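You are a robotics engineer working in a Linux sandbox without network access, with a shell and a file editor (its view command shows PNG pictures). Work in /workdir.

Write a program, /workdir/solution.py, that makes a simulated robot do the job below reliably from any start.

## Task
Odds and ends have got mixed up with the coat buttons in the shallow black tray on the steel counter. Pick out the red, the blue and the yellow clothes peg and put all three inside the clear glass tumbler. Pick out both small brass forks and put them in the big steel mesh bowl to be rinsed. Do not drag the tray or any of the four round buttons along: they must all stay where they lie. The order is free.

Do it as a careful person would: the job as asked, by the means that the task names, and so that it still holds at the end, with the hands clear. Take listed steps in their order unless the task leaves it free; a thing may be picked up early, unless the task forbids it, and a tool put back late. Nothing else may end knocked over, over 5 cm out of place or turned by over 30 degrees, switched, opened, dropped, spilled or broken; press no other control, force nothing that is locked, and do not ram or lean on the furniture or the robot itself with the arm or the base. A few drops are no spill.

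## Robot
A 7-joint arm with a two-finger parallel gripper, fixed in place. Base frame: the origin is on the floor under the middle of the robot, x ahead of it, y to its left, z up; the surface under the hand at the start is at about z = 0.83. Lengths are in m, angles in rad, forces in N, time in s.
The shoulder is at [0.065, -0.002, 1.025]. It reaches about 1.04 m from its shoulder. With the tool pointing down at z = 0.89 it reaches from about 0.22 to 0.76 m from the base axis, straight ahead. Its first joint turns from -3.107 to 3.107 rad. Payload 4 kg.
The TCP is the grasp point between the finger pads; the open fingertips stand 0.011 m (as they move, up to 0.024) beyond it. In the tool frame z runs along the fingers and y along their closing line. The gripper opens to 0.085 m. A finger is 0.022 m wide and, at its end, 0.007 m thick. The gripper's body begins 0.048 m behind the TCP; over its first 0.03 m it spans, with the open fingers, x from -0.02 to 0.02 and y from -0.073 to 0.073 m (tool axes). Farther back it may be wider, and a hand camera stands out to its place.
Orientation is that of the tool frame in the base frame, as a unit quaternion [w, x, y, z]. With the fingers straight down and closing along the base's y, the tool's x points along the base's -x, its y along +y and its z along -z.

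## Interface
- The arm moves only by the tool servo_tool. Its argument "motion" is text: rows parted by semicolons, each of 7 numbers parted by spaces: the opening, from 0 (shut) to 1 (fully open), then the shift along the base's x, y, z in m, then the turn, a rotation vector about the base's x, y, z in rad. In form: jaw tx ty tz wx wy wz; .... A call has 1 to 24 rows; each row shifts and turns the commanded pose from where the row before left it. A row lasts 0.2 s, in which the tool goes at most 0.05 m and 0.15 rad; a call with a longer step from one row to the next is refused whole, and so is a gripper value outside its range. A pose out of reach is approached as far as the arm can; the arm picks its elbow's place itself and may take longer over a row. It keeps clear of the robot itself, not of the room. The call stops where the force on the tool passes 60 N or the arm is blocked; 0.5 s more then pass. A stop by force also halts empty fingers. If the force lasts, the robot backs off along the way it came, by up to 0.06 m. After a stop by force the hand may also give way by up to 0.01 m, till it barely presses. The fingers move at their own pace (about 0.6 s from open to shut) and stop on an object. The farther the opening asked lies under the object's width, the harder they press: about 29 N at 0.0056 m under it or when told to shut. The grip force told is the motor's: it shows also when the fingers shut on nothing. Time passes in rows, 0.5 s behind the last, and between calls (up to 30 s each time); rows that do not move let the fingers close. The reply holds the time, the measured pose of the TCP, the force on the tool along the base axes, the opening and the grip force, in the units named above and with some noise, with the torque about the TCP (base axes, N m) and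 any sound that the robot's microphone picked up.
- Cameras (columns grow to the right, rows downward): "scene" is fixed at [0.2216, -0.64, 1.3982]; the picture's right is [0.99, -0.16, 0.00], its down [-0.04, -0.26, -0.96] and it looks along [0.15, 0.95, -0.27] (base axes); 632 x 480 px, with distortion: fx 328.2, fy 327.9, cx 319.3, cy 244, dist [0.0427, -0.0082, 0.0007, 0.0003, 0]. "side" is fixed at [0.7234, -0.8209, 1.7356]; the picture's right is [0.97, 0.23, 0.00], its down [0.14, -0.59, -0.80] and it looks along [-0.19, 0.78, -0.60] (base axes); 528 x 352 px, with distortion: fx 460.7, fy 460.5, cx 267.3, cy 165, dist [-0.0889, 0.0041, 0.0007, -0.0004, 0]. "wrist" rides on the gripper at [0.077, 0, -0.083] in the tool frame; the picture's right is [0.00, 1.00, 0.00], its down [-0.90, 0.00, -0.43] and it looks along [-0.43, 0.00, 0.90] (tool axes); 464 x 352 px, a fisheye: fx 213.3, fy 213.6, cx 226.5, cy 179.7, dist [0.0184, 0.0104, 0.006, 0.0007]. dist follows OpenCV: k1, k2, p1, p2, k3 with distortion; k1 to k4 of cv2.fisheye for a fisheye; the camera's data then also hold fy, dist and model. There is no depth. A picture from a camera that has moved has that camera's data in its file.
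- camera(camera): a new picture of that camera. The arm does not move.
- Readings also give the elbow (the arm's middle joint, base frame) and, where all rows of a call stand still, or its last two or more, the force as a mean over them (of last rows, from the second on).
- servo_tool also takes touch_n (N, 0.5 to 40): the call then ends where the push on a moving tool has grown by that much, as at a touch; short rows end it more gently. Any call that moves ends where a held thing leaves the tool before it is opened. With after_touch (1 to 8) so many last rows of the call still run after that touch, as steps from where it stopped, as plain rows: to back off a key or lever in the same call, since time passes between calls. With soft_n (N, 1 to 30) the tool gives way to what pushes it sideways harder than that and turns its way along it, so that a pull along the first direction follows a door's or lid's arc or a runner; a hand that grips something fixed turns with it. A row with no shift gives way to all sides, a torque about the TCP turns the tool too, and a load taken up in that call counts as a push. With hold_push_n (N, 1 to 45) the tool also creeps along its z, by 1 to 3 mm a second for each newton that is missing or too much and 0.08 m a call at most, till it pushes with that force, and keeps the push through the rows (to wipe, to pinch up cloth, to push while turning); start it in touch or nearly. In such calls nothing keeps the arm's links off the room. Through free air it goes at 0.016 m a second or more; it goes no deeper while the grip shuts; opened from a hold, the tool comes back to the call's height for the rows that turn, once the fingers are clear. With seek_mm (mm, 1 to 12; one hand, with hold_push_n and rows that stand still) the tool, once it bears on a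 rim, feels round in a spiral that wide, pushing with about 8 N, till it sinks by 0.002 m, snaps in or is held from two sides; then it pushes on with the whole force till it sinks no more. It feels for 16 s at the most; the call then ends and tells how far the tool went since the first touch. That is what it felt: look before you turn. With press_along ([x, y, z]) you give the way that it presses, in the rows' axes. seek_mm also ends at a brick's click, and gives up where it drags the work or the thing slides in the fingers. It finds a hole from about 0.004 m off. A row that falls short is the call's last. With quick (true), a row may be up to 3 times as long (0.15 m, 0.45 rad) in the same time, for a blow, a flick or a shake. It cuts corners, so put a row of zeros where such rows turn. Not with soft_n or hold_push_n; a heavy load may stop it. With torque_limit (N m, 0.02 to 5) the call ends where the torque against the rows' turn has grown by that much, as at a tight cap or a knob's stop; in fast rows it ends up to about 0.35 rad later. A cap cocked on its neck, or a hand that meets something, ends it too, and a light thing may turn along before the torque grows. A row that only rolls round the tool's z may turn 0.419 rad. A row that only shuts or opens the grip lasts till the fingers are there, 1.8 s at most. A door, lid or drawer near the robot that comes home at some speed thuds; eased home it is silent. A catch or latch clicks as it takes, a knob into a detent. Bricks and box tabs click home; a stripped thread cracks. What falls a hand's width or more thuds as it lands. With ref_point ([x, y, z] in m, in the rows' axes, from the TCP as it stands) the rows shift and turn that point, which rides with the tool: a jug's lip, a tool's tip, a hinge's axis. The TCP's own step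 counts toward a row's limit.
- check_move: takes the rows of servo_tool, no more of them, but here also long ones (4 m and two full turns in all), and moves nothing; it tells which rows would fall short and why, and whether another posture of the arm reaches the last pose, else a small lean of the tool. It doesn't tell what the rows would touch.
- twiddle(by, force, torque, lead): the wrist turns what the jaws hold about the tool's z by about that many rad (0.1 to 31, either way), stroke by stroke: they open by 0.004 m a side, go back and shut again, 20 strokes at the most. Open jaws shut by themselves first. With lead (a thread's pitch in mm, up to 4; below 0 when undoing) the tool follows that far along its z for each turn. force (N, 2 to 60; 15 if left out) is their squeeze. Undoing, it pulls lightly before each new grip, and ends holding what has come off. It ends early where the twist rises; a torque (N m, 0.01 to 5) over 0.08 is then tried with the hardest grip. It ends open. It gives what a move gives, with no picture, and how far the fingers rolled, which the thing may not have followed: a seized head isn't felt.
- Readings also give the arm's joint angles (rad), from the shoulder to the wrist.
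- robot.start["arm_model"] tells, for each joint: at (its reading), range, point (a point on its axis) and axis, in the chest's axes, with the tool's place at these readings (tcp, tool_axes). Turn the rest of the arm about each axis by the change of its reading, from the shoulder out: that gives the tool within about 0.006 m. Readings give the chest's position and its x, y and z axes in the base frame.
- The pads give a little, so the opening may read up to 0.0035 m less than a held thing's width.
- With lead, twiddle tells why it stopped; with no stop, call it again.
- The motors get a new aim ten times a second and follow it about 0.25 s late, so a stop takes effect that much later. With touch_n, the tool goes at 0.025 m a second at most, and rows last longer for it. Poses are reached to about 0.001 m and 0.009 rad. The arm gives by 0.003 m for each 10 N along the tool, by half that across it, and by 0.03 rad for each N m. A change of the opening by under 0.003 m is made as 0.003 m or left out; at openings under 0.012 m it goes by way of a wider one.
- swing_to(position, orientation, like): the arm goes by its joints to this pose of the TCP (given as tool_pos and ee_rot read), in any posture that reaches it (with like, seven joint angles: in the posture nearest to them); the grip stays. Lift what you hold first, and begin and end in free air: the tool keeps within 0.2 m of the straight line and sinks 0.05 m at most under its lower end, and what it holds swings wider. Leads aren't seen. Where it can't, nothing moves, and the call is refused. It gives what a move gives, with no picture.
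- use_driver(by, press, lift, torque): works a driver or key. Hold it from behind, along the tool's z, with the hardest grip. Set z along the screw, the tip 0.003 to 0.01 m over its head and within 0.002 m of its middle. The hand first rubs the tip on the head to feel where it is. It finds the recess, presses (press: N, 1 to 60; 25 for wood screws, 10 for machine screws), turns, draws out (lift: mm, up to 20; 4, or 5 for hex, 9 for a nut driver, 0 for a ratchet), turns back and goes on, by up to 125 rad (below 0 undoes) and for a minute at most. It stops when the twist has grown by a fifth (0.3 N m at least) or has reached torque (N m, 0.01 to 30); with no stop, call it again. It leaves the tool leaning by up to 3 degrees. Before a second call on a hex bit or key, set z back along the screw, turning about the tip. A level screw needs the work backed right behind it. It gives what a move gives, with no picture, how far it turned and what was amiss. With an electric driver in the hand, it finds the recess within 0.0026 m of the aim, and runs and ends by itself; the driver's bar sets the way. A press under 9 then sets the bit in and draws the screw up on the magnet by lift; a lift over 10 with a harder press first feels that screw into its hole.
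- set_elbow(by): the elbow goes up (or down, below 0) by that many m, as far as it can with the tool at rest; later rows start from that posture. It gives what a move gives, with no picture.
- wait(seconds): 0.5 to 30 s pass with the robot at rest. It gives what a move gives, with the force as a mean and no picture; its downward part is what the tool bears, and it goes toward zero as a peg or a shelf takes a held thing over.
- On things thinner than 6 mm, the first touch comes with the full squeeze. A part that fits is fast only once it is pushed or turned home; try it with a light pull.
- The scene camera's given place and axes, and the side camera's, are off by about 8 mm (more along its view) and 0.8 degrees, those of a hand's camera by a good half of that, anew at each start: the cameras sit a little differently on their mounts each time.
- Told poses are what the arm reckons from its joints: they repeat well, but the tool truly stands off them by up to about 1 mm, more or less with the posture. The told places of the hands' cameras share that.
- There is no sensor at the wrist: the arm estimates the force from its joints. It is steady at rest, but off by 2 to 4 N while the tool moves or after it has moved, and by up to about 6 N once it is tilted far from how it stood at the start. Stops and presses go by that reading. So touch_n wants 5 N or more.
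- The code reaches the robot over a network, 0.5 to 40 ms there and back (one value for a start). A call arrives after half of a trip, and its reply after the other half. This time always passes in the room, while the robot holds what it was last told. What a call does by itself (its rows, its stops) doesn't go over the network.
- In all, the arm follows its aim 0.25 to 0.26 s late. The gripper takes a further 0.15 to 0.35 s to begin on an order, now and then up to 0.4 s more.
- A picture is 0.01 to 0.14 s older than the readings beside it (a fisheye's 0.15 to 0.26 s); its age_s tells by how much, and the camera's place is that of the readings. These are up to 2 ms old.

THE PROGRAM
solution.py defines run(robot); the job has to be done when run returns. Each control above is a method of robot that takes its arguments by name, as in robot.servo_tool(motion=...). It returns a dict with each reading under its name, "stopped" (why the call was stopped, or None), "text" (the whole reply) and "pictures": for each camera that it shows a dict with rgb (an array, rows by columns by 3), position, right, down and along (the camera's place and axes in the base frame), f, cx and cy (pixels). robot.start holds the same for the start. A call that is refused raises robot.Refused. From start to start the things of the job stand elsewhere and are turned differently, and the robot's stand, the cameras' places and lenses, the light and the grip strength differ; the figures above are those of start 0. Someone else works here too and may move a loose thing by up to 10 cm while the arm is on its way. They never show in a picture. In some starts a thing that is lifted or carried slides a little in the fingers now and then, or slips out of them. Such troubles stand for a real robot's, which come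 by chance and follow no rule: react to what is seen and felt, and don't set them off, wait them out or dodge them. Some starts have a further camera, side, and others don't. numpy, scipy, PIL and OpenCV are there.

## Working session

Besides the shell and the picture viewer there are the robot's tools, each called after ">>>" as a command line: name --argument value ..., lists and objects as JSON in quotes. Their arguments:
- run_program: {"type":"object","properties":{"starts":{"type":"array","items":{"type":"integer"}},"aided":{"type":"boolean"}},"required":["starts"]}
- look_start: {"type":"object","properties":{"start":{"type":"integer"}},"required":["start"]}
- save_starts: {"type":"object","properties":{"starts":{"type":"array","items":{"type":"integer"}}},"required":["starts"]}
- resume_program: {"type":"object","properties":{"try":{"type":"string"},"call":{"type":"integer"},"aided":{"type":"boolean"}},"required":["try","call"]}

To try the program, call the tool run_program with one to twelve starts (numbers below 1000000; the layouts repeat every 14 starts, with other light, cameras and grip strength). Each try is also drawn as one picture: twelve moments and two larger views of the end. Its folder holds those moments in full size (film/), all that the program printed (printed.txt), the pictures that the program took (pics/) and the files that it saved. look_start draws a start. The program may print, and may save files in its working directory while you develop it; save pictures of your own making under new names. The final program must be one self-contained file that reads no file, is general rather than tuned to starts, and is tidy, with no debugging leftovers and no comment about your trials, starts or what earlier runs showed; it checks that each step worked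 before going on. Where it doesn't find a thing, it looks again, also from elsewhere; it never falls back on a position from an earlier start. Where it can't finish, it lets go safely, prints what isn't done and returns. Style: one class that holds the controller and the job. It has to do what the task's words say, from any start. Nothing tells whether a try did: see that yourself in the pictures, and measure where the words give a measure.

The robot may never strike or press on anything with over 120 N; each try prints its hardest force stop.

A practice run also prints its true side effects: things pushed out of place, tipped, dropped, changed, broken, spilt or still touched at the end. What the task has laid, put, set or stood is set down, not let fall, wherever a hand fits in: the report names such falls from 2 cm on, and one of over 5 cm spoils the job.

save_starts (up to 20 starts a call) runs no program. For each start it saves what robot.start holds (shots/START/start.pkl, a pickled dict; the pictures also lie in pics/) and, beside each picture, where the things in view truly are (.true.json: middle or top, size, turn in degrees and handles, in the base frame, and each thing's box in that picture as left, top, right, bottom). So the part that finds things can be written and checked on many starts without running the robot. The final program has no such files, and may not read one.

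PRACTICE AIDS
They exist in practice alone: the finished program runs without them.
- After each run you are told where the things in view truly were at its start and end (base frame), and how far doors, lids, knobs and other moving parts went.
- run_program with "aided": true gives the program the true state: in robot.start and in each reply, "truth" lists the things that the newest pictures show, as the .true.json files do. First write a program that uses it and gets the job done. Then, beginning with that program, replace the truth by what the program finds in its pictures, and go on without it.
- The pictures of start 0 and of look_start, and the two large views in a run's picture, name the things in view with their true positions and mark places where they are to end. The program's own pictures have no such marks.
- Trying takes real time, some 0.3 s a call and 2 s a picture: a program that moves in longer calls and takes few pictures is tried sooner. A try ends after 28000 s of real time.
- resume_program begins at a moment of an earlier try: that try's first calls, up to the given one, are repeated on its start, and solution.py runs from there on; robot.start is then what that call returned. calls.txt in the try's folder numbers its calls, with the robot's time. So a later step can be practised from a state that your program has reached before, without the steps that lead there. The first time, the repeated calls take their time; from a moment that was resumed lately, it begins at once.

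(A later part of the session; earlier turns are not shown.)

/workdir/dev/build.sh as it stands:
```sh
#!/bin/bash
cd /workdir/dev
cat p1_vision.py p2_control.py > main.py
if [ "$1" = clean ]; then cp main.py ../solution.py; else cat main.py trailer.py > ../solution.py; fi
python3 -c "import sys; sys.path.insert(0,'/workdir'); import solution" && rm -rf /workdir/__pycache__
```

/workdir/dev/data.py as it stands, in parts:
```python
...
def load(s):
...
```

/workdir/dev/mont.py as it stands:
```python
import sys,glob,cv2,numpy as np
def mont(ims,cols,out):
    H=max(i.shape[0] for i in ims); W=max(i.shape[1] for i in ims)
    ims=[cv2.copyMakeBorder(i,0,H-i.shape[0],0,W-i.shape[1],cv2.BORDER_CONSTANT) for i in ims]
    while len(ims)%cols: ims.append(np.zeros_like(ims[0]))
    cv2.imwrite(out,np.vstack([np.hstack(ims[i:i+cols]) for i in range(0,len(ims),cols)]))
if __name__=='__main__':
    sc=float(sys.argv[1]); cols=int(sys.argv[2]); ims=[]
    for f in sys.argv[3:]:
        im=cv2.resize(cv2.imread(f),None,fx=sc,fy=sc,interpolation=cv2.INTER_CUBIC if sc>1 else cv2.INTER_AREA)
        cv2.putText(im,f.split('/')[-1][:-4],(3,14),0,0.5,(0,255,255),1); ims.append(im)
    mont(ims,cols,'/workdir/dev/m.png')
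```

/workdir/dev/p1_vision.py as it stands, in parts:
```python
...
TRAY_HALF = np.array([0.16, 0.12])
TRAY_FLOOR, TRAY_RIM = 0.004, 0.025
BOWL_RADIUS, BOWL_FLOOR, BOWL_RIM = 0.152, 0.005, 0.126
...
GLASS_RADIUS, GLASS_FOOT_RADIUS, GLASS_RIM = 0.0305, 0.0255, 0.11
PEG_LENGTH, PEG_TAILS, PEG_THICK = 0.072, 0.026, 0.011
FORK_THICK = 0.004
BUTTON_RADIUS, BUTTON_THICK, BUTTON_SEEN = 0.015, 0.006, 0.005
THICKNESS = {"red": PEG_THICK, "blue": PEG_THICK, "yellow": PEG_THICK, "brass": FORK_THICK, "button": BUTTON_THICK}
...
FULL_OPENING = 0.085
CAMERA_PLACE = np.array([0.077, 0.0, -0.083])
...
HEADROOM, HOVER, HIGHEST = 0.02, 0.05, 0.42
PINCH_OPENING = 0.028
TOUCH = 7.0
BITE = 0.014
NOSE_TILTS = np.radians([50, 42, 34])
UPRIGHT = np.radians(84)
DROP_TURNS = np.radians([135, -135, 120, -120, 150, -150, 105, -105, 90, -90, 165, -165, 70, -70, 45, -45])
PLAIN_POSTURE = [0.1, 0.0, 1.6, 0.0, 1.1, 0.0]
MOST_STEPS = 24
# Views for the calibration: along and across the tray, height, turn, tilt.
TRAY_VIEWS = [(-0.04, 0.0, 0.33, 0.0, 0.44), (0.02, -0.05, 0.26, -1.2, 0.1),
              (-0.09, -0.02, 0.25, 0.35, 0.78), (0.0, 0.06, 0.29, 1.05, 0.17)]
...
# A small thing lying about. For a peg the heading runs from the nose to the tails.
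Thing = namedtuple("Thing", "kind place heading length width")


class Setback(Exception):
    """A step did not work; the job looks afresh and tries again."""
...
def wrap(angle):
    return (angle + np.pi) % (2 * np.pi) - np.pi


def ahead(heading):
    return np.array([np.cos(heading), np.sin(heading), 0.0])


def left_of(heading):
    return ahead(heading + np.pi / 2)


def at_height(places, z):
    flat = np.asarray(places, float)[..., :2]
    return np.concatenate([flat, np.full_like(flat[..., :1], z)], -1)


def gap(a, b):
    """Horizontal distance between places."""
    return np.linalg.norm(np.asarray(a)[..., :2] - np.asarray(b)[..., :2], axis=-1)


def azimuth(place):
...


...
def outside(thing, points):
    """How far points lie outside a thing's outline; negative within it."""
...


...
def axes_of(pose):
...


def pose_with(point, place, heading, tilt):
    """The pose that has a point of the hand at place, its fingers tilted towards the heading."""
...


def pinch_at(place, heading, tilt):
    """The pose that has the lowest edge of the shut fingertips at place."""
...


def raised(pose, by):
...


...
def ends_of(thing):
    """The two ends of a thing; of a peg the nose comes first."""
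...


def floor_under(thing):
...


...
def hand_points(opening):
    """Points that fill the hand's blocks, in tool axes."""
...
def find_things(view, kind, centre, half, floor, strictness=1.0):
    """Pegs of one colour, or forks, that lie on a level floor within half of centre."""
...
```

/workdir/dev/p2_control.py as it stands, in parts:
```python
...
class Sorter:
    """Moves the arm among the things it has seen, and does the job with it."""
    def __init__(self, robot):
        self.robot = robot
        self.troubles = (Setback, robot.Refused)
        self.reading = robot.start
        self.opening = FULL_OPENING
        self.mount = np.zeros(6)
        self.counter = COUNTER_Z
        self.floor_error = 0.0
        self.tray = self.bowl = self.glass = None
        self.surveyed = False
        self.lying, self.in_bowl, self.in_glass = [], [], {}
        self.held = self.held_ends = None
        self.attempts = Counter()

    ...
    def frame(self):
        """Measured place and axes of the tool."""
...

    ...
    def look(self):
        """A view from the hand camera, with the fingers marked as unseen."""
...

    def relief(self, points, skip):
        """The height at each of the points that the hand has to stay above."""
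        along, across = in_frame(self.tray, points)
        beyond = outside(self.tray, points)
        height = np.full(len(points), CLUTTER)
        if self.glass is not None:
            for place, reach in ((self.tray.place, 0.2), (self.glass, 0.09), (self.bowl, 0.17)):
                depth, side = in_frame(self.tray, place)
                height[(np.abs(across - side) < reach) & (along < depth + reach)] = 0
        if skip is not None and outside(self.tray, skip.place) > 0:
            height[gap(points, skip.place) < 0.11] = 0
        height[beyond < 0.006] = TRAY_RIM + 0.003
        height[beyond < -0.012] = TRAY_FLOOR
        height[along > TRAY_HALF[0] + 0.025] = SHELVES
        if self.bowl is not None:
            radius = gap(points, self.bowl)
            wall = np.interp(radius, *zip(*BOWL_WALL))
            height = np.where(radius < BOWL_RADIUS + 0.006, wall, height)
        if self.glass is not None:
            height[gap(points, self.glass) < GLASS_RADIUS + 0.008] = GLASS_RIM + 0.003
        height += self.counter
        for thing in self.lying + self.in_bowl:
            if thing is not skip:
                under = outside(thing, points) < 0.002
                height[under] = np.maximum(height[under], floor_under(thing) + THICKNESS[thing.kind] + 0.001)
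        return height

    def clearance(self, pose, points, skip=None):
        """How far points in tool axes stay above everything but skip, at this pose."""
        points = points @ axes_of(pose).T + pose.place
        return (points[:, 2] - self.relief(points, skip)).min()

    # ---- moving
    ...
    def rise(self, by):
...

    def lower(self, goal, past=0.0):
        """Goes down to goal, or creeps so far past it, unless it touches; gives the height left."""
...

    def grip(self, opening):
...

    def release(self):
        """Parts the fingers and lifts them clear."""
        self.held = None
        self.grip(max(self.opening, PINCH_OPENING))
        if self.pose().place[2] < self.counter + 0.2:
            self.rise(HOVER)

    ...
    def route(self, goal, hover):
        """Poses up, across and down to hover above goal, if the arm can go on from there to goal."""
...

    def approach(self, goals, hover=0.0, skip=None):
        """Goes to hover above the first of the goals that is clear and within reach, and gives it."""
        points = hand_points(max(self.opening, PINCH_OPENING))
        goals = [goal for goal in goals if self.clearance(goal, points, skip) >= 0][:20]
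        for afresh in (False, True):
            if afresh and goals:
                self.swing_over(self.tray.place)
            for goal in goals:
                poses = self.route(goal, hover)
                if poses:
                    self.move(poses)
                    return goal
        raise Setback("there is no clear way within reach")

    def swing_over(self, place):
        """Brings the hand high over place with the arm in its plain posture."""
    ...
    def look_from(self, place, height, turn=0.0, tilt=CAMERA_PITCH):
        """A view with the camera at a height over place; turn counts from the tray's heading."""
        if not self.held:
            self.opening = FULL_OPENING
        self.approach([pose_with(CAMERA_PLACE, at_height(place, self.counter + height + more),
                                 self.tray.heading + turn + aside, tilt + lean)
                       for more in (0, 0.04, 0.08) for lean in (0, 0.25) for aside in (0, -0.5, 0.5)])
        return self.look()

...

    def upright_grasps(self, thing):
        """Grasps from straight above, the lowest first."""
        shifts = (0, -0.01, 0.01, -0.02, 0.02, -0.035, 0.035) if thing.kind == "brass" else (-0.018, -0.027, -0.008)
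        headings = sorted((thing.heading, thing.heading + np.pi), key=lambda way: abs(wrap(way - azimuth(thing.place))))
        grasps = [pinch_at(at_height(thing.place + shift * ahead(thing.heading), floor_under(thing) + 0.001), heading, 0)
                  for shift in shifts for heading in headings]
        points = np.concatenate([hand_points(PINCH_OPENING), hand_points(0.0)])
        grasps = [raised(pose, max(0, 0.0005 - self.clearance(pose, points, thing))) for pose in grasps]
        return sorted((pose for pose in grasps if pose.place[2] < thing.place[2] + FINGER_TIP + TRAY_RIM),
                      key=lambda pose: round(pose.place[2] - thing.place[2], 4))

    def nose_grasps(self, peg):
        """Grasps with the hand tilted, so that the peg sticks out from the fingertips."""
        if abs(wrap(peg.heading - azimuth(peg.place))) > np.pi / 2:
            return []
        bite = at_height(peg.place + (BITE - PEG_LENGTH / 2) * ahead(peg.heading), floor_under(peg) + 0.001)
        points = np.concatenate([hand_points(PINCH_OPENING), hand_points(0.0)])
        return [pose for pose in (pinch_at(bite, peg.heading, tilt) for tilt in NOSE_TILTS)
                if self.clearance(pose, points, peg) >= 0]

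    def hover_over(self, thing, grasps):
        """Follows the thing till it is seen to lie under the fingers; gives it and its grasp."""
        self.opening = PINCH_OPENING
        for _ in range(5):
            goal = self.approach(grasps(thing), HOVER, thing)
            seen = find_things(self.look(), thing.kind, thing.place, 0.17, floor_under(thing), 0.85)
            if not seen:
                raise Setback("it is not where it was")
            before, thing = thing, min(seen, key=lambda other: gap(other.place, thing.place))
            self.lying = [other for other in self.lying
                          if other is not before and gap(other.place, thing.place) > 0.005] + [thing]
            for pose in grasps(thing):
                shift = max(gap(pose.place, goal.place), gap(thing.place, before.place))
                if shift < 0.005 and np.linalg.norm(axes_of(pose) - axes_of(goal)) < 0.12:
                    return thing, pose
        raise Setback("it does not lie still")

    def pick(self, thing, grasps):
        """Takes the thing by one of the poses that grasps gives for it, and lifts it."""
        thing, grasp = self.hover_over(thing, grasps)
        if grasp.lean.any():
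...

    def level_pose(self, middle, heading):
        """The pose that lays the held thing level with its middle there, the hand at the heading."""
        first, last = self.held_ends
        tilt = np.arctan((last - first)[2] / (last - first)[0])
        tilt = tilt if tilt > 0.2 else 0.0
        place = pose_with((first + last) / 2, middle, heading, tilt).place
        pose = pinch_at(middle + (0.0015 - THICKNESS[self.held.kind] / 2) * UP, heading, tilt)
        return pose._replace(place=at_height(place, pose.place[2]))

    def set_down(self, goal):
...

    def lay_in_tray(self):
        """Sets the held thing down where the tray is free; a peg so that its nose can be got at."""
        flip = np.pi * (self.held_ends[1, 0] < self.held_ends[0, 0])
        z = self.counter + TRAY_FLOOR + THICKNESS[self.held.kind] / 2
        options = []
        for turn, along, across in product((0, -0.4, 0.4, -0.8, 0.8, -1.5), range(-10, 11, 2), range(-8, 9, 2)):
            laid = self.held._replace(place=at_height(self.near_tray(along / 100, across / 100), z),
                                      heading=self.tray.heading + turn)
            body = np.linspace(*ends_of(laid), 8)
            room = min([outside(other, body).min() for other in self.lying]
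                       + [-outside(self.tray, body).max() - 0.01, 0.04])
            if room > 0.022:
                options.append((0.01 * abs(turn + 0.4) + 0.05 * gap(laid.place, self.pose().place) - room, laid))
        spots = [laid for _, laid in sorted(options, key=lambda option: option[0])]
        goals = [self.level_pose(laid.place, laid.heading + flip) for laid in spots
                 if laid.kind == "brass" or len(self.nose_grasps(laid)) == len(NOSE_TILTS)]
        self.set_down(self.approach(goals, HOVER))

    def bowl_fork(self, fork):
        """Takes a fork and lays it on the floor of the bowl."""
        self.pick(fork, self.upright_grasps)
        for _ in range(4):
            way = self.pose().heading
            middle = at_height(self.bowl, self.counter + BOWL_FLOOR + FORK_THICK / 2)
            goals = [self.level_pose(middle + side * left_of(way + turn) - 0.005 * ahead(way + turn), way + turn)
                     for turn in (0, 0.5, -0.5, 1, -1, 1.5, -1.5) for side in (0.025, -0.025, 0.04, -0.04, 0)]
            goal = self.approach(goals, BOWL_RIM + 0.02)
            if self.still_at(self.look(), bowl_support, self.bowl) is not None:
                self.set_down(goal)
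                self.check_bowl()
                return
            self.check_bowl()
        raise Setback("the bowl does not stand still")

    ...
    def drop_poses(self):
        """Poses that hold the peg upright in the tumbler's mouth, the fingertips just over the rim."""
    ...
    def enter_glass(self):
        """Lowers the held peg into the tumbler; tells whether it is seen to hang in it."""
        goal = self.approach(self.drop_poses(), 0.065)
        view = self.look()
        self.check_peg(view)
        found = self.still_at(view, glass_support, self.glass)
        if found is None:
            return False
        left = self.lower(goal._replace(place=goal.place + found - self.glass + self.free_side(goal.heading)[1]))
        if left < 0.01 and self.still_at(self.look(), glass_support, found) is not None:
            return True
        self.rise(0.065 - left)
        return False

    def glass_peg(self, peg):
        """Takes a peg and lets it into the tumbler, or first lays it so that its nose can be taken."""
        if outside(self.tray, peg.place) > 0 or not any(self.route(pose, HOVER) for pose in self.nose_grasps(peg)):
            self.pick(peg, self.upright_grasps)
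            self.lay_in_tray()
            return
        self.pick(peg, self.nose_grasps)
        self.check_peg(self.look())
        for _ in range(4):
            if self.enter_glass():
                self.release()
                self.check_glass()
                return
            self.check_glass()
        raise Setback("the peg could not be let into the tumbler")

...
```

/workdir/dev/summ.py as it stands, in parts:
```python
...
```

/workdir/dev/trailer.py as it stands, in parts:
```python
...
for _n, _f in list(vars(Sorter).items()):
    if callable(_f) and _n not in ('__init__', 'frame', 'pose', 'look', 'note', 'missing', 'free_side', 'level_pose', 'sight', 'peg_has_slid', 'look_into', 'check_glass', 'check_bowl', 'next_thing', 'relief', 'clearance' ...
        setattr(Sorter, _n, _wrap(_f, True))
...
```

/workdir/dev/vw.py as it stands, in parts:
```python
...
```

```bash
cd /workdir && python3 dev/summ.py 016; grep -n "T .*button\|T brass\|> pick\|> set_down\|T yellow\|T blue\|T red\|T glass\|^! " runs/016_start26/debug.txt | cut -c1-130
```

```text
016_start22 calls 161 | z0.8302 ; #70 swing_over
016_start23 calls 176 | z0.8302 ; #71 swing_over
016_start25 calls 164 | z0.8311 ; #70 swing_over
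016_start26 calls 204 | z0.8315 ; #59 approach Setback('it slipped out of the fingers') ; #158 approach Setback('it slipped out of the fingers') ; #170 pick Setback('it slipped out of the fingers')
016_start27 calls 157 | z0.8303 ; #70 swing_over ; #123 pick Setback('the fingers did not get hold of it')
7:       T red clothes peg [0.494, 0.077, 0.839] yaw -45.0 tilt 0
8:       T glass tumbler [0.721, -0.081, 0.885] yaw -24.0 tilt 0
9:       T blue clothes peg [0.567, 0.013, 0.839] yaw 45.0 tilt 0
10:       T yellow clothes peg [0.613, 0.193, 0.839] yaw 45.0 tilt 0
11:       T brass fruit fork [0.672, 0.141, 0.836] yaw -15.0 tilt 0
13:       T brass fruit fork [0.583, 0.11, 0.836] yaw -45.0 tilt 0
14:       T grey coat button [0.506, 0.025, 0.837] yaw -45.0 tilt 0
15:       T white coat button [0.523, 0.12, 0.837] yaw -45.0 tilt 0
16:       T brown coat button [0.643, 0.099, 0.837] yaw -45.0 tilt 0
17:       T green coat button [0.668, 0.194, 0.837] yaw -45.0 tilt 0
77:  > pick  brass([0.5829 0.1087 0.8375] -45 L120 W12) upright_grasps
94:     T yellow clothes peg [0.613, 0.194, 0.839] yaw 45.0 tilt 0
95:     T brass fruit fork [0.378, 0.314, 0.984] yaw -45.0 tilt 0
101:  > set_down  P([0.3769 0.3143 0.8620] -45 0)
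113:       T brass fruit fork [0.378, 0.315, 0.837] yaw -45.0 tilt 0
129:  > pick  brass([0.6718 0.1401 0.8375] -15 L120 W12) upright_grasps
146:! bowl_fork: Setback('it slipped out of the fingers')
155:     T brass fruit fork [0.675, 0.161, 0.836] yaw -13.0 tilt 0
163:  > pick  brass([0.6747 0.1598 0.8375] -13 L119 W11) upright_grasps
181:     T brass fruit fork [0.36, 0.266, 0.985] yaw -13.0 tilt 1
182:     T green coat button [0.664, 0.199, 0.837] yaw -35.0 tilt 0
188:  > set_down  P([0.3613 0.2656 0.8620] 167 0)
201:       T brass fruit fork [0.36, 0.266, 0.837] yaw -13.0 tilt 0
217:  > pick  blue([0.5613 0.0161 0.8410] 44 L72 W27) nose_grasps
230:     T red clothes peg [0.499, 0.071, 0.839] yaw -44.0 tilt 0
231:     T blue clothes peg [0.568, 0.013, 0.889] yaw 43.0 tilt 2
232:     T yellow clothes peg [0.615, 0.19, 0.839] yaw 46.0 tilt 0
233:     T grey coat button [0.513, 0.018, 0.837] yaw -44.0 tilt 0
234:     T white coat button [0.527, 0.115, 0.837] yaw -44.0 tilt 0
235:     T brown coat button [0.647, 0.096, 0.837] yaw -44.0 tilt 0
236:     T green coat button [0.666, 0.197, 0.837] yaw -34.0 tilt 0
246:       T blue clothes peg [0.73, -0.083, 0.999] yaw 111.0 tilt 83
258:       T blue clothes peg [0.733, -0.088, 0.935] yaw 106.0 tilt 83
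272:       T blue clothes peg [0.729, -0.072, 0.871] yaw 151.0 tilt 90
288:  > pick  yellow([0.6098 0.1938 0.8410] 46 L74 W26) nose_grasps
301:     T yellow clothes peg [0.616, 0.189, 0.889] yaw 47.0 tilt 0
302:     T brown coat button [0.648, 0.096, 0.837] yaw -44.0 tilt 0
313:       T yellow clothes peg [0.723, -0.074, 1.004] yaw -147.0 tilt 83
325:       T yellow clothes peg [0.712, -0.082, 0.942] yaw -150.0 tilt 83
340:       T glass tumbler [0.72, -0.081, 0.885] yaw -25.0 tilt 0
341:       T blue clothes peg [0.732, -0.07, 0.871] yaw 136.0 tilt 90
342:       T yellow clothes peg [0.711, -0.085, 0.871] yaw 135.0 tilt 90
358:  > pick  red([0.5019 0.0747 0.8410] -44 L72 W25) upright_grasps
376:    > set_down  P([0.5938 0.1299 0.8610] 22 0)
388:     T red clothes peg [0.615, 0.131, 0.839] yaw 23.0 tilt 0
396:  > pick  red([0.6120 0.1368 0.8410] 23 L73 W26) nose_grasps
409:     T red clothes peg [0.615, 0.131, 0.89] yaw 25.0 tilt 0
419:! glass_peg: Setback('it slipped out of the fingers')
428:     T red clothes peg [0.611, 0.12, 0.839] yaw 18.0 tilt 180
429:     T brown coat button [0.649, 0.092, 0.837] yaw -44.0 tilt 0
437:  > pick  red([0.6123 0.1127 0.8410] 18 L74 W26) nose_grasps
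451:! glass_peg: Setback('it slipped out of the fingers')
460:     T red clothes peg [0.604, 0.079, 0.84] yaw 6.0 tilt 13
468:  > pick  red([0.6031 0.0834 0.8410] 6 L73 W26) nose_grasps
481:     T red clothes peg [0.603, 0.079, 0.891] yaw 8.0 tilt 10
482:     T brown coat button [0.649, 0.093, 0.837] yaw -43.0 tilt 0
492:       T red clothes peg [0.729, -0.082, 1.008] yaw 142.0 tilt 81
504:       T red clothes peg [0.716, -0.073, 0.944] yaw 143.0 tilt 81
505:       T blue clothes peg [0.731, -0.07, 0.871] yaw 54.0 tilt 90
520:       T red clothes peg [0.718, -0.066, 0.871] yaw 127.0 tilt 90
521:       T glass tumbler [0.719, -0.081, 0.885] yaw -25.0 tilt 0
522:       T blue clothes peg [0.737, -0.079, 0.871] yaw 128.0 tilt 75
523:       T yellow clothes peg [0.71, -0.087, 0.871] yaw 135.0 tilt 90
```

```bash
cd /workdir && sed -n 160,183p runs/016_start26/debug.txt | cut -c1-220; echo ...; sed -n 206,238p runs/016_start26/debug.txt | cut -c1-220; echo; grep -n "fit_tray" runs/016_start26/debug.txt | cut -c1-140
```

```text
  find_things view64 yellow -> (yellow([0.6073 0.1976 0.8410] 45 L73 W26))
  find_things view64 red -> (red([0.4967 0.0807 0.8410] -45 L71 W25))
> bowl_fork  brass([0.6747 0.1598 0.8375] -13 L119 W11)
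  > pick  brass([0.6747 0.1598 0.8375] -13 L119 W11) upright_grasps
    > hover_over  brass([0.6747 0.1598 0.8375] -13 L119 W11) upright_grasps
      > approach  (P([0.6747 0.1598 0.8662] 167 0) ..8) 0.0500 brass([0.6747 0.1598 0.8375] -13 L119 W11)
        #66 servo24 t120.2 [0.6742, 0.1587, 0.9158] F[1.4, -0.9, 0.0] w0.0280 g0 q[0.3, 0.9, 0.0, 0.9, -0.0, 1.4, 2.7] 
        #67 servo1 t121.0 [0.6741, 0.1587, 0.9159] F[1.4, -0.9, 0.2] w0.0280 g0 q[0.3, 0.9, 0.0, 0.9, -0.0, 1.4, 2.7] 
      < P([0.6747 0.1598 0.8662] 167 0)
      #68 look
      find_things view68 brass -> (brass([0.6752 0.1599 0.8375] -13 L123 W12))
    < (brass([0.6752 0.1599 0.8375] -13 L123 W12), P([0.6752 0.1599 0.8662] 167 0))
    > lower  P([0.6752 0.1599 0.8662] 167 0) 0.0100
      #69 servo17 t126.2 [0.6776, 0.1583, 0.8605] F[1.2, -2.3, 2.1] w0.0280 g0 q[0.3, 0.9, 0.1, 1.0, -0.1, 1.2, 2.7] 
    < -0.0057
    #70 servo2 t127.2 [0.6757, 0.1604, 0.858] F[-0.6, -0.8, -1.9] w0.0280 g0 q[0.3, 0.9, 0.1, 1.0, -0.1, 1.2, 2.7] 
    #71 servo1 t128.3 [0.6758, 0.1599, 0.8582] F[-0.8, -0.7, -1.2] w0.0099 g38 q[0.3, 0.9, 0.1, 1.0, -0.1, 1.2, 2.7] 
    #72 servo5 t129.8 [0.6755, 0.1595, 0.9088] F[-0.3, 0.1, -1.8] w0.0099 g38 q[0.3, 0.9, 0.1, 0.9, -0.0, 1.3, 2.7] 
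  > approach  (P([0.3613 0.2656 0.8620] 167 0) ..35) 0.1460
    #74 servo21 t134.6 [0.361, 0.2653, 1.0073] F[0.8, 0.0, -0.5] w0.0099 g38 q[0.7, 0.3, -0.0, 1.7, 0.0, 1.2, 2.2] 
  < P([0.3613 0.2656 0.8620] 167 0)
     T brass fruit fork [0.36, 0.266, 0.985] yaw -13.0 tilt 1
     T green coat button [0.664, 0.199, 0.837] yaw -35.0 tilt 0
  #75 look
...
> inspect_tray  0.0000
  > approach  (P([0.5366 0.0624 1.0437] 45 25) ..18)
    #85 servo15 t157.6 [0.5367, 0.0621, 1.0438] F[0.0, 0.4, -1.0] w0.0851 g0 q[0.4, 0.2, 0.6, 1.7, -0.6, 1.0, 1.2] 
  < P([0.5366 0.0624 1.0437] 45 25)
  #86 look
  fit_tray  -> (tray([0.5817 0.1087 0.8315] 45 L320 W240), 0.6053)
  find_things view86 brass -> (brass([0.3812 0.3102 0.8375] -45 L105 W11))
  find_things view86 blue -> (blue([0.5613 0.0161 0.8410] 44 L72 W27))
  find_things view86 yellow -> (yellow([0.6073 0.1976 0.8410] 45 L73 W25))
  find_things view86 red -> (red([0.4967 0.0811 0.8410] -44 L72 W25))
> glass_peg  blue([0.5613 0.0161 0.8410] 44 L72 W27)
  > pick  blue([0.5613 0.0161 0.8410] 44 L72 W27) nose_grasps
    > hover_over  blue([0.5613 0.0161 0.8410] 44 L72 W27) nose_grasps
      > approach  (P([0.5375 -0.0072 0.8603] 44 50)) 0.0500 blue([0.5613 0.0161 0.8410] 44 L72 W27)
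        #89 servo11 t161.9 [0.5372, -0.0064, 0.9108] F[2.5, 1.8, -0.4] w0.0275 g0 q[-0.6, 0.5, -0.1, 2.1, -1.4, 0.8, 2.5] 
      < P([0.5375 -0.0072 0.8603] 44 50)
      #90 look
      find_things view90 blue -> (blue([0.5621 0.0174 0.8410] 45 L75 W26))
    < (blue([0.5621 0.0174 0.8410] 45 L75 W26), P([0.5385 -0.0062 0.8603] 45 50))
    > lower  P([0.5385 -0.0062 0.8571] 45 50)
      #91 servo9 t165.7 [0.5386, -0.0063, 0.8575] F[0.5, 1.5, 2.7] w0.0275 g0 q[-0.6, 0.7, -0.1, 2.2, -1.6, 0.8, 2.7] 
    < 0.0004
    #92 servo1 t166.8 [0.5387, -0.006, 0.8578] F[-0.1, 2.1, 4.1] w0.0131 g37 q[-0.6, 0.7, -0.1, 2.2, -1.6, 0.8, 2.7] 
    #93 servo5 t168.4 [0.5384, -0.006, 0.907] F[-0.7, 2.2, -0.1] w0.0131 g38 q[-0.6, 0.5, -0.1, 2.1, -1.4, 0.8, 2.5] 
     T red clothes peg [0.499, 0.071, 0.839] yaw -44.0 tilt 0
     T blue clothes peg [0.568, 0.013, 0.889] yaw 43.0 tilt 2
     T yellow clothes peg [0.615, 0.19, 0.839] yaw 46.0 tilt 0
     T grey coat button [0.513, 0.018, 0.837] yaw -44.0 tilt 0
     T white coat button [0.527, 0.115, 0.837] yaw -44.0 tilt 0
     T brown coat button [0.647, 0.096, 0.837] yaw -44.0 tilt 0
     T green coat button [0.666, 0.197, 0.837] yaw -34.0 tilt 0
  #94 look
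  > check_peg  view94

20:    fit_tray  -> (tray([0.5795 0.1080 0.8300] 45 L320 W240), 0.4791)
38:  fit_tray  -> (tray([0.5825 0.1080 0.8315] 45 L320 W240), 0.5630)
71:  fit_tray  -> (tray([0.5825 0.1080 0.8315] 45 L320 W240), 0.5951)
123:  fit_tray  -> (tray([0.5825 0.1080 0.8315] 45 L320 W240), 0.5954)
157:  fit_tray  -> (tray([0.5825 0.1087 0.8315] 45 L320 W240), 0.5916)
211:  fit_tray  -> (tray([0.5817 0.1087 0.8315] 45 L320 W240), 0.6053)
282:  fit_tray  -> (tray([0.5862 0.1042 0.8315] 46 L320 W240), 0.5994)
352:  fit_tray  -> (tray([0.5862 0.1042 0.8315] 46 L320 W240), 0.5912)
390:  fit_tray  -> (tray([0.5862 0.1050 0.8315] 46 L320 W240), 0.5990)
431:  fit_tray  -> (tray([0.5862 0.1050 0.8315] 46 L320 W240), 0.5968)
462:  fit_tray  -> (tray([0.5862 0.1050 0.8315] 46 L320 W240), 0.5883)
533:  fit_tray  -> (tray([0.5862 0.1042 0.8315] 46 L320 W240), 0.5891)
```

```bash
cd /workdir && cat > dev/t_floor.py <<'E'
import sys,re,glob
for pat in sys.argv[1:]:
  for d in sorted(glob.glob('/workdir/runs/'+pat+'*')):
    L=[l.strip() for l in open(d+'/debug.txt')]
    z=[l[-7:-1] for l in L if l.startswith('calibrate')]
    out=[]; kind=''
    for i,l in enumerate(L):
        if l.startswith('> pick'): kind=l.split()[2][:2]+l.split()[-1][0]
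        if l.startswith(('> set_down','> enter_glass')): kind=''
        if l.startswith('> lower') and kind:
            j=i+1
            while not L[j].startswith(('<','!')): j+=1
            m=re.search(r'\[(\S+), (\S+), (\S+)\] F\[\S+ \S+ (\S+)\]',L[j-1])
            k=j+1
            while ' g0 ' in L[k] and k<j+2: k+=1
            g=re.search(r'\[(\S+), (\S+), (\S+)\] F\[\S+ \S+ (\S+)\] w(\S+)',L[k])
            out.append('%s %.1f%s f%s>%s w%s'%(kind,(float(m.group(3))-0.85)*1e3,'T' if 'TOUCH' in L[j-1] else '',m.group(4),g and g.group(4),g and g.group(5)[3:]))
    print(d[-7:],z,' | '.join(out))
E
python3 dev/t_floor.py 013 014 015 016; grep -n "" runs/016_start27/debug.txt | sed -n '/#11[89] /,/#124/p' | cut -c1-200 | head -30
```

```text
start24 ['0.8304', '0.8303'] bru 7.6T f0.9>0.0 w099 | bru 7.8T f0.6>-0.5 w099 | bln 10.3 f2.4>2.4 w136 | yen 10.2 f1.4>0.3 w136 | yen 10.1 f1.7>0.7 w136 | yen 11.6 f0.7>0.0 w145 | yen 9.8 f2.4>2.5 w136 | reu 7.5T f0.8>-0.6 w000 | ren 11.9 f1.5>0.3 w157
start20 ['0.8305'] bru 8.6T f0.7>-0.1 w100 | bru 8.3T f0.6>0.0 w100 | bln 10.9 f1.5>0.6 w140 | yen 10.4 f0.5>1.4 w135 | yen 10.9 f1.5>1.7 w140 | yen 10.3 f1.0>1.5 w140 | yen 11.1 f0.9>1.1 w140 | reu 8.3T f0.8>-0.1 w167 | ren 10.3 f0.6>0.7 w135 | yen 10.5 f0.7>0.4 w135
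start21 ['0.8316'] bru 8.4T f0.5>-0.8 w099 | bru 8.5T f-0.7>-0.4 w099 | bln 11.0 f-0.7>-0.7 w140 | yen 10.7 f0.0>-0.1 w135 | reu 8.5T f0.5>0.5 w164 | ren 9.9 f-0.6>-0.5 w143
start22 ['0.8302'] bru 7.6T f-1.1>-2.2 w099 | bru 7.6T f-1.6>-2.0 w099 | bln 9.6 f-0.3>-0.3 w135 | yen 9.4 f-0.5>-0.6 w135 | reu 7.7T f-0.4>-0.2 w172 | ren 11.6 f-1.1>-1.1 w145
start23 ['0.8302'] bru 7.9T f0.1>0.0 w100 | bru 7.9T f-0.4>-1.1 w100 | bln 9.5 f-1.7>-1.5 w139 | yen 10.0 f0.3>0.3 w137 | reu 7.9T f0.6>-0.6 w168 | ren 9.7 f-0.3>-0.3 w137
start25 ['0.8311'] bru 7.6T f1.6>0.8 w101 | bru 7.8T f1.4>0.7 w101 | bln 9.7 f2.8>2.8 w140 | yen 10.2 f3.7>3.0 w144 | reu 7.5T f0.8>0.1 w169 | ren 9.5 f4.1>4.1 w144
start26 ['0.8315'] bru 7.2T f0.0>-0.9 w099 | bru 7.1T f-1.1>-1.6 w099 | bru 10.5 f2.1>-1.2 w099 | bln 7.5 f2.7>4.1 w131 | yen 7.2 f0.3>2.8 w141 | reu 7.4T f0.1>-0.3 w168 | ren 10.6 f1.5>1.0 w128 | ren 9.6 f0.6>0.3 w131 | ren 9.9 f1.5>1.5 w136
start27 ['0.8303'] bru 7.4T f2.0>1.4 w100 | bru 7.2T f2.5>0.9 w100 | bln 9.4 f1.3>1.2 w140 | yen 9.4 f1.2>1.1 w135 | reu 7.4T f1.5>0.3 w000 | ren 9.3 f1.2>1.4 w135
317:        #119 servo20 t210.2 [0.4846, 0.0938, 0.9088] F[-0.2, 0.9, 0.3] w0.0284 g0 q[0.3, 0.4, 0.1, 1.8, -0.0, 0.9, -1.0] 
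318:      < P([0.4853 0.0942 0.8593] -45 0)
319:      #120 look
320:      find_things view120 red -> (red([0.4972 0.0831 0.8398] -44 L76 W25))
321:    < (red([0.4972 0.0831 0.8398] -44 L76 W25), P([0.4843 0.0958 0.8593] -44 0))
322:    > lower  P([0.4843 0.0958 0.8593] -44 0) 0.0100
323:      #121 servo17 t214.8 [0.4844, 0.0961, 0.8574] F[-0.6, -0.1, 1.5] w0.0284 g0 q[0.3, 0.5, 0.1, 1.8, -0.0, 0.8, -1.0] stopped in row 14: TOUCH
324:    < -0.0019
325:    #122 servo2 t215.7 [0.4844, 0.096, 0.8585] F[0.1, 0.2, 0.3] w0.0284 g0 q[0.3, 0.5, 0.1, 1.8, -0.0, 0.8, -1.0] 
326:    #123 servo1 t216.9 [0.4843, 0.0959, 0.8585] F[0.1, 0.2, 0.3] w0.0000 g17 q[0.3, 0.5, 0.1, 1.8, -0.0, 0.8, -1.0] 
327:  ! pick: Setback('the fingers did not get hold of it')
328:! glass_peg: Setback('the fingers did not get hold of it')
329:> let_go 
330:  > release 
331:    #124 servo1 t218.2 [0.4843, 0.096, 0.8585] F[0.1, 0.1, 0.3] w0.0281 g0 q[0.3, 0.5, 0.1, 1.8, -0.0, 0.8, -1.0] 
```

```bash
cd /workdir && python3 dev/vw.py 2 1.6 016_start26:64,68,90,167
```

```text
4
```

View /workdir/dev/m.png

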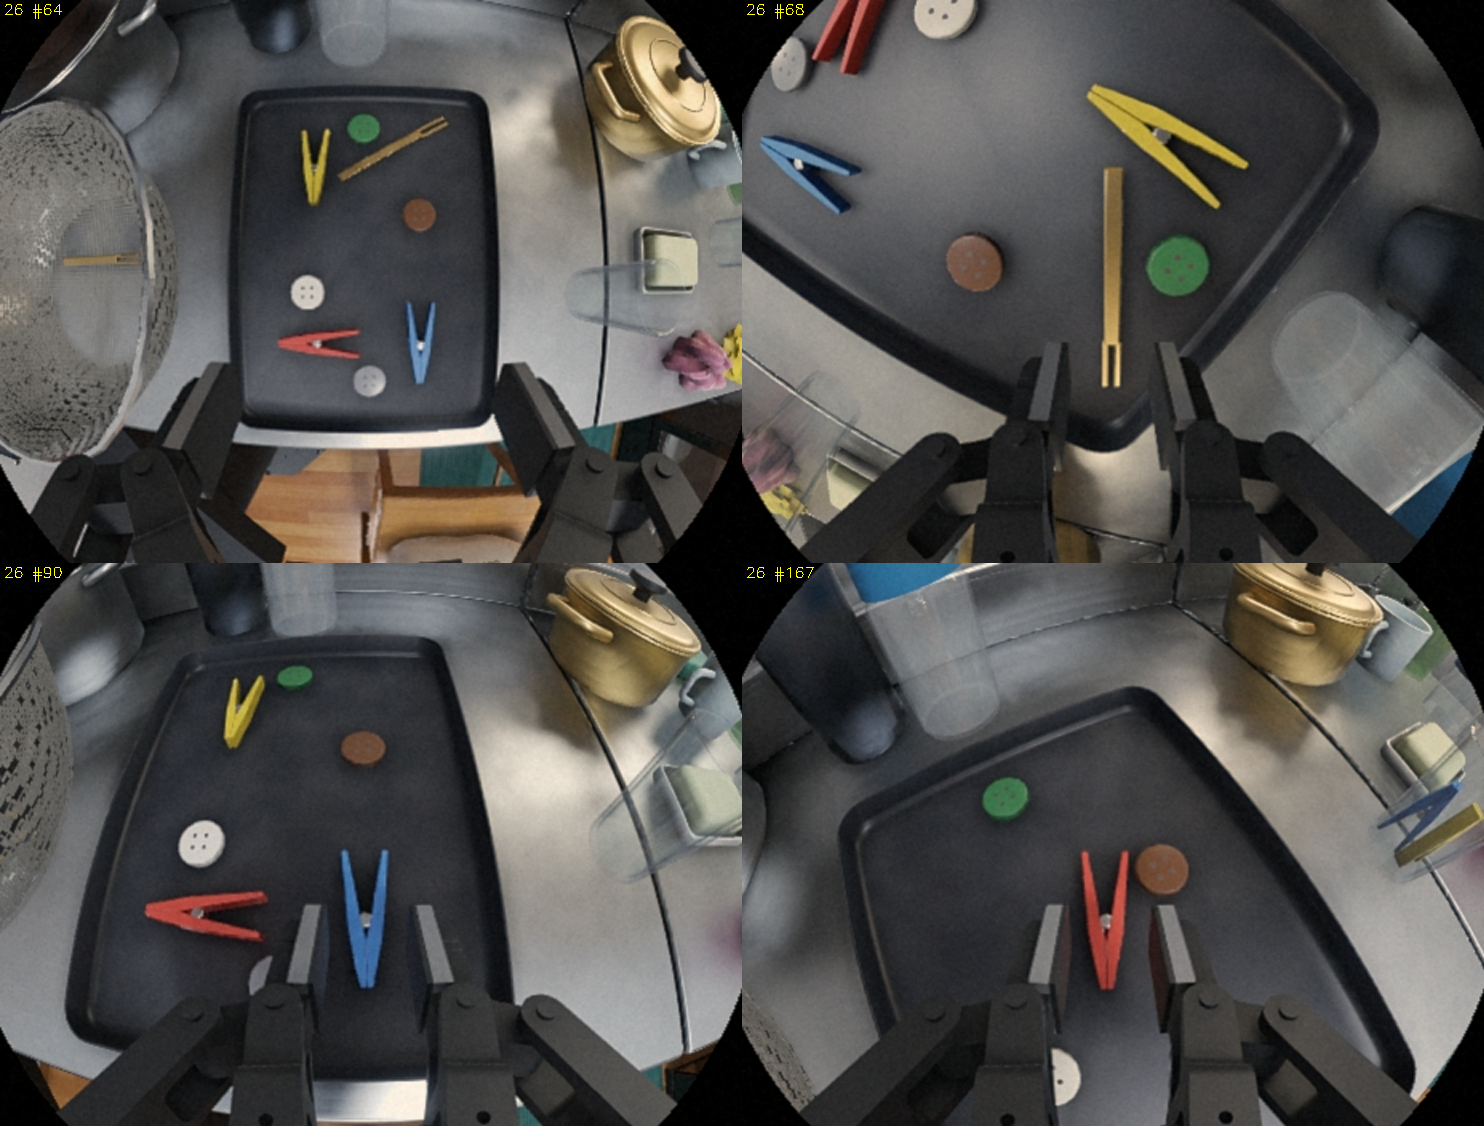

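```bash
cd /workdir/dev && cp p1_vision.py p1_v16.bak && cp p2_control.py p2_v16.bak && python3 - <<'E'
import json,glob
f=sorted(glob.glob('/workdir/shots/*/pics/*scene.true.json'))[:1] or sorted(glob.glob('/workdir/shots/*/*.true.json'))[:1]
d=json.load(open(f[0])); d=d if isinstance(d,list) else d.get('things',d)
for t in d:
    if any(k in t['name'] for k in('fruit fork','red cl','tray','button')): print(t['name'],t.get('size'))

p=open('p1_vision.py').read()
p=p.replace('''PEG_LENGTH, PEG_TAILS, PEG_THICK = 0.072, 0.026, 0.011
FORK_THICK = 0.004
''','''PEG_LENGTH, PEG_WAIST, PEG_TAILS, PEG_THICK = 0.072, 0.019, 0.026, 0.011
FORK_WIDTH, FORK_THICK = 0.012, 0.004
''')
p=p.replace('''PINCH_OPENING = 0.028
TOUCH = 7.0
BITE = 0.014
''','''TOUCH = 7.0
# Where a thing may be taken from above, counted from its middle.
FORK_HOLDS = (0, -0.01, 0.01, -0.02, 0.02, -0.03, 0.03, -0.04, 0.04, -0.05, 0.05)
PEG_HOLDS = (-0.018, -0.027, -0.01, -0.034)
# Play between the open fingers, and the berth given to other things: from roomy to tight.
BERTH = 0.002
ROOMS = [(0.009, 0.005), (0.009, BERTH), (0.005, 0.001), (0.005, -0.002)]
NOSE_OPENING, BITE = 0.028, 0.014
''')
p=p.replace('''Thing = namedtuple("Thing", "kind place heading length width")
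''','''Thing = namedtuple("Thing", "kind place heading length width")
# Poses from which a thing can be taken, best first, and the opening to come with.
Grasps = namedtuple("Grasps", "poses opening")
''')
open('p1_vision.py','w').write(p)

c=open('p2_control.py').read()
def rep(a,b):
    global c
    assert c.count(a)==1,(c.count(a),a)
    c=c.replace(a,b)
rep('''        self.opening = FULL_OPENING
        self.mount = np.zeros(6)''','''        self.opening = self.parted = FULL_OPENING
        self.mount = np.zeros(6)''')
rep("        self.floor_error = 0.0\n","        self.floor_errors = [0.0]\n")
rep("def relief(self, points, skip):","def relief(self, points, skip, berth):")
rep("height[beyond < -0.012] = TRAY_FLOOR","height[beyond < -TRAY_WALL - berth] = TRAY_FLOOR")
rep("under = outside(thing, points) < 0.002","under = outside(thing, points) < berth")
rep('''    def clearance(self, pose, points, skip=None):
        """How far points in tool axes stay above everything but skip, at this pose."""
        points = points @ axes_of(pose).T + pose.place
        return (points[:, 2] - self.relief(points, skip)).min()
''','''    def clearance(self, pose, points, skip=None, berth=BERTH):
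        """How far points in tool axes stay above everything but skip, at this pose."""
        points = points @ axes_of(pose).T + pose.place
        return (points[:, 2] - self.relief(points, skip, berth)).min()

    def clear(self, poses, opening, skip=None, berth=BERTH):
        """Those of the poses at which the hand can open so far, and shut, without touching."""
        points = np.concatenate([hand_points(opening), hand_points(0.0)])
        return [pose for pose in poses if self.clearance(pose, points, skip, berth) >= 0]
''')
rep("self.grip(max(self.opening, PINCH_OPENING))","self.grip(max(self.opening, self.parted))")
rep('''    def approach(self, goals, hover=0.0, skip=None):
        """Goes to hover above the first of the goals that is clear and within reach, and gives it."""
        points = hand_points(max(self.opening, PINCH_OPENING))
        goals = [goal for goal in goals if self.clearance(goal, points, skip) >= 0][:20]
        for afresh in (False, True):
            if afresh and goals:
                self.swing_over(self.tray.place)
            for goal in goals:
''','''    def approach(self, goals, hover=0.0):
        """Goes to hover above the first of the goals that is within reach, and gives it."""
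        for afresh in (False, True):
            if afresh and goals:
                self.swing_over(self.tray.place)
            for goal in goals[:20]:
''')
rep('''        self.approach([pose_with(CAMERA_PLACE, at_height(place, self.counter + height + more),
                                 self.tray.heading + turn + aside, tilt + lean)
                       for more in (0, 0.04, 0.08) for lean in (0, 0.25) for aside in (0, -0.5, 0.5)])
''','''        poses = [pose_with(CAMERA_PLACE, at_height(place, self.counter + height + more),
                           self.tray.heading + turn + aside, tilt + lean)
                 for more in (0, 0.04, 0.08) for lean in (0, 0.25) for aside in (0, -0.5, 0.5)]
        self.approach(self.clear(poses, self.opening))
''')
a=c.index("    def upright_grasps"); b=c.index("    def level_pose")
c=c[:a]+'''    def upright_grasps(self, thing):
        """Grasps from straight above, with as much room as the thing's place allows."""
        girth, holds = (FORK_WIDTH, FORK_HOLDS) if thing.kind == "brass" else (PEG_WAIST, PEG_HOLDS)
        headings = sorted(thing.heading + np.array([0, np.pi]), key=lambda way: abs(wrap(way - azimuth(thing.place))))
        middle = at_height(thing.place, floor_under(thing) + 0.001)
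        poses = [pinch_at(middle + hold * ahead(thing.heading), heading, 0) for hold in holds for heading in headings]
        for play, berth in ROOMS:
            grasps = Grasps(self.clear(poses, girth + play, thing, berth), girth + play)
            if grasps.poses:
                break
        return grasps

    def nose_grasps(self, peg):
        """Grasps with the hand tilted, so that the peg sticks out from the fingertips."""
        bite = at_height(peg.place + (BITE - PEG_LENGTH / 2) * ahead(peg.heading), floor_under(peg) + 0.001)
        facing = abs(wrap(peg.heading - azimuth(peg.place))) <= np.pi / 2
        poses = [pinch_at(bite, peg.heading, tilt) for tilt in NOSE_TILTS if facing]
        return Grasps(self.clear(poses, NOSE_OPENING, peg), NOSE_OPENING)

    def hover_over(self, thing, grasps):
        """Follows the thing till it is seen to lie under the fingers; gives it and its grasp."""
        poses, self.opening = grasps(thing)
        for _ in range(5):
            goal = self.approach(poses, HOVER)
            seen = find_things(self.look(), thing.kind, thing.place, 0.17, floor_under(thing), 0.85)
            if not seen:
                raise Setback("it is not where it was")
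            before, thing = thing, min(seen, key=lambda other: gap(other.place, thing.place))
            self.lying = [other for other in self.lying
                          if other is not before and gap(other.place, thing.place) > 0.005] + [thing]
            poses, self.opening = grasps(thing)
            for pose in poses:
                shift = max(gap(pose.place, goal.place), gap(thing.place, before.place))
                if shift < 0.005 and np.linalg.norm(axes_of(pose) - axes_of(goal)) < 0.12:
                    return thing, pose
        raise Setback("it does not lie still")

    def settle_on(self, grasp):
        """Lowers the fingers to just above the floor. Upright they feel for it; tilted they go by that."""
        error, upright = np.median(self.floor_errors), not grasp.lean.any()
        left = self.lower(raised(grasp, error + 0.001), 0.01 * upright)
        if self.reading["stopped"] and upright:
            self.floor_errors.append(error + left + 0.0025)
        if self.reading["stopped"] or upright:
            self.rise(0.0015)
        if left > 0.002:
            raise Setback("the fingers met something on the way down")

    def pick(self, thing, grasps):
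        """Takes the thing by one of the poses that grasps gives for it, and lifts it."""
        thing, grasp = self.hover_over(thing, grasps)
        self.parted = self.opening
        self.settle_on(grasp)
        self.grip(0.0)
        if not 0.002 < self.reading["gripper_width"] < self.parted - 0.002:
            raise Setback("the fingers did not get hold of it")
        place, axes = self.frame()
        self.held, self.held_ends = thing, (ends_of(thing) - place) @ axes
        self.lying = [other for other in self.lying if other is not thing]
        self.rise(HOVER)

'''+c[b:]
rep('''len(self.nose_grasps(laid)) == len(NOSE_TILTS)]
        self.set_down(self.approach(goals, HOVER))''','''len(self.nose_grasps(laid).poses) == len(NOSE_TILTS)]
        self.set_down(self.approach(self.clear(goals, self.parted), HOVER))''')
rep("goal = self.approach(goals, BOWL_RIM + 0.02)","goal = self.approach(self.clear(goals, self.parted), BOWL_RIM + 0.02)")
rep("goal = self.approach(self.drop_poses(), 0.065)","goal = self.approach(self.clear(self.drop_poses(), self.parted), 0.065)")
rep('''        if outside(self.tray, peg.place) > 0 or not any(self.route(pose, HOVER) for pose in self.nose_grasps(peg)):
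''','''        poses = self.nose_grasps(peg).poses if outside(self.tray, peg.place) < 0 else []
        if not any(self.route(pose, HOVER) for pose in poses):
''')
open('p2_control.py','w').write(c)
p=open('p1_vision.py').read()
p=p.replace("TRAY_FLOOR, TRAY_RIM = 0.004, 0.025","TRAY_FLOOR, TRAY_RIM, TRAY_WALL = 0.004, 0.025, 0.01")
open('p1_vision.py','w').write(p)
t=open('trailer.py').read()
t=t.replace("'clearance', 'servo'","'clearance', 'clear', 'servo'")
open('trailer.py','w').write(t)
E
./build.sh && cat > t_room.py <<'E'
import sys; sys.path.insert(0,'/workdir/dev')
from main import *
import time
class R: Refused=KeyError; start={}
rng=np.random.default_rng(0)
O=np.array([0.49,-0.385,0]); 
def T(k,x,y,h,L,W): return Thing(k,np.array([x,y,0.834+THICKNESS[k]/2]),np.radians(h),L,W)
base=[T('red',0.41,-0.345,-90,.072,.026),T('blue',0.41,-0.435,0,.072,.026),T('yellow',0.57,-0.34,0,.072,.026),T('brass',.575,-.425,-60,.12,.012),T('brass',.49,-.385,-90,.12,.012)]
btn=[T('button',x,y,0,.03,.03) for x,y in((.375,-.39),(.455,-.335),(.525,-.435),(.61,-.385))]
S=Sorter(R); S.tray=Thing('tray',at_height(O,.83),0,.32,.24); S.bowl=np.array([.465,-.1,.83]); S.glass=np.array([.45,-.62,.83])
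def outline(t):
    s=np.linspace(-.5,.5,15)[:,None]; w=(0.004+0*s) if t.kind=='brass' else np.interp(s,[-.5,0,.5],[.003,.009,.013])
    return np.concatenate([t.place+s*t.length*ahead(t.heading)+k*w*left_of(t.heading) for k in(-1,1)])
def level(t):
    girth,holds=(FORK_WIDTH,FORK_HOLDS) if t.kind=='brass' else (PEG_WAIST,PEG_HOLDS)
    m=at_height(t.place,floor_under(t)+.001)
    P=[pinch_at(m+h*ahead(t.heading),w,0) for h in holds for w in(t.heading,t.heading+np.pi)]
    for i,(pl,b) in enumerate(ROOMS):
        if S.clear(P,girth+pl,t,b): return i
    return 9
order=[4,3,1,2,0]
for i,k in enumerate(order):
    S.lying=[base[j] for j in order[i:]]+btn; t0=time.time(); g=S.upright_grasps(base[k]); print(base[k].kind,level(base[k]),len(g.poses),g.opening,'%.2fs'%(time.time()-t0))
for name,reach,turn in(('slip',.04,.4),('moved',.1,.8)):
  for i,k in enumerate(order):
    c=Counter(); others=[base[j] for j in order[i+1:]]+btn
    while sum(c.values())<100:
        t=base[k]._replace(place=base[k].place+ahead(rng.uniform(0,7))*rng.uniform(0,reach),heading=base[k].heading+rng.uniform(-turn,turn)); o=outline(t)
        if outside(S.tray,o).max()>-.008 or min(outside(x,o).min() for x in others)<0: continue
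        S.lying=others+[t]; c[level(t)]+=1
    print(name,base[k].kind,sorted(c.items()))
E
python3 t_room.py
```

```text
red clothes peg [0.072, 0.012, 0.011]
brass fruit fork [0.12, 0.01, 0.004]
brass fruit fork [0.12, 0.01, 0.004]
grey coat button [0.03, 0.03, 0.006]
white coat button [0.03, 0.03, 0.006]
brown coat button [0.03, 0.03, 0.006]
green coat button [0.03, 0.03, 0.006]
brass 0 10 0.020999999999999998 0.04s
brass 0 20 0.020999999999999998 0.03s
blue 0 8 0.027999999999999997 0.01s
yellow 0 8 0.027999999999999997 0.01s
red 0 4 0.027999999999999997 0.01s
slip brass [(0, 100)]
slip brass [(0, 93), (1, 3), (3, 2), (9, 2)]
slip blue [(0, 84), (1, 3), (2, 6), (3, 2), (9, 5)]
slip yellow [(0, 95), (9, 5)]
slip red [(0, 64), (1, 12), (2, 3), (3, 7), (9, 14)]
moved brass [(0, 95), (1, 2), (2, 1), (3, 1), (9, 1)]
moved brass [(0, 100)]
moved blue [(0, 87), (1, 3), (2, 3), (3, 3), (9, 4)]
moved yellow [(0, 81), (2, 1), (3, 1), (9, 17)]
moved red [(0, 66), (1, 11), (2, 3), (3, 7), (9, 13)]
```

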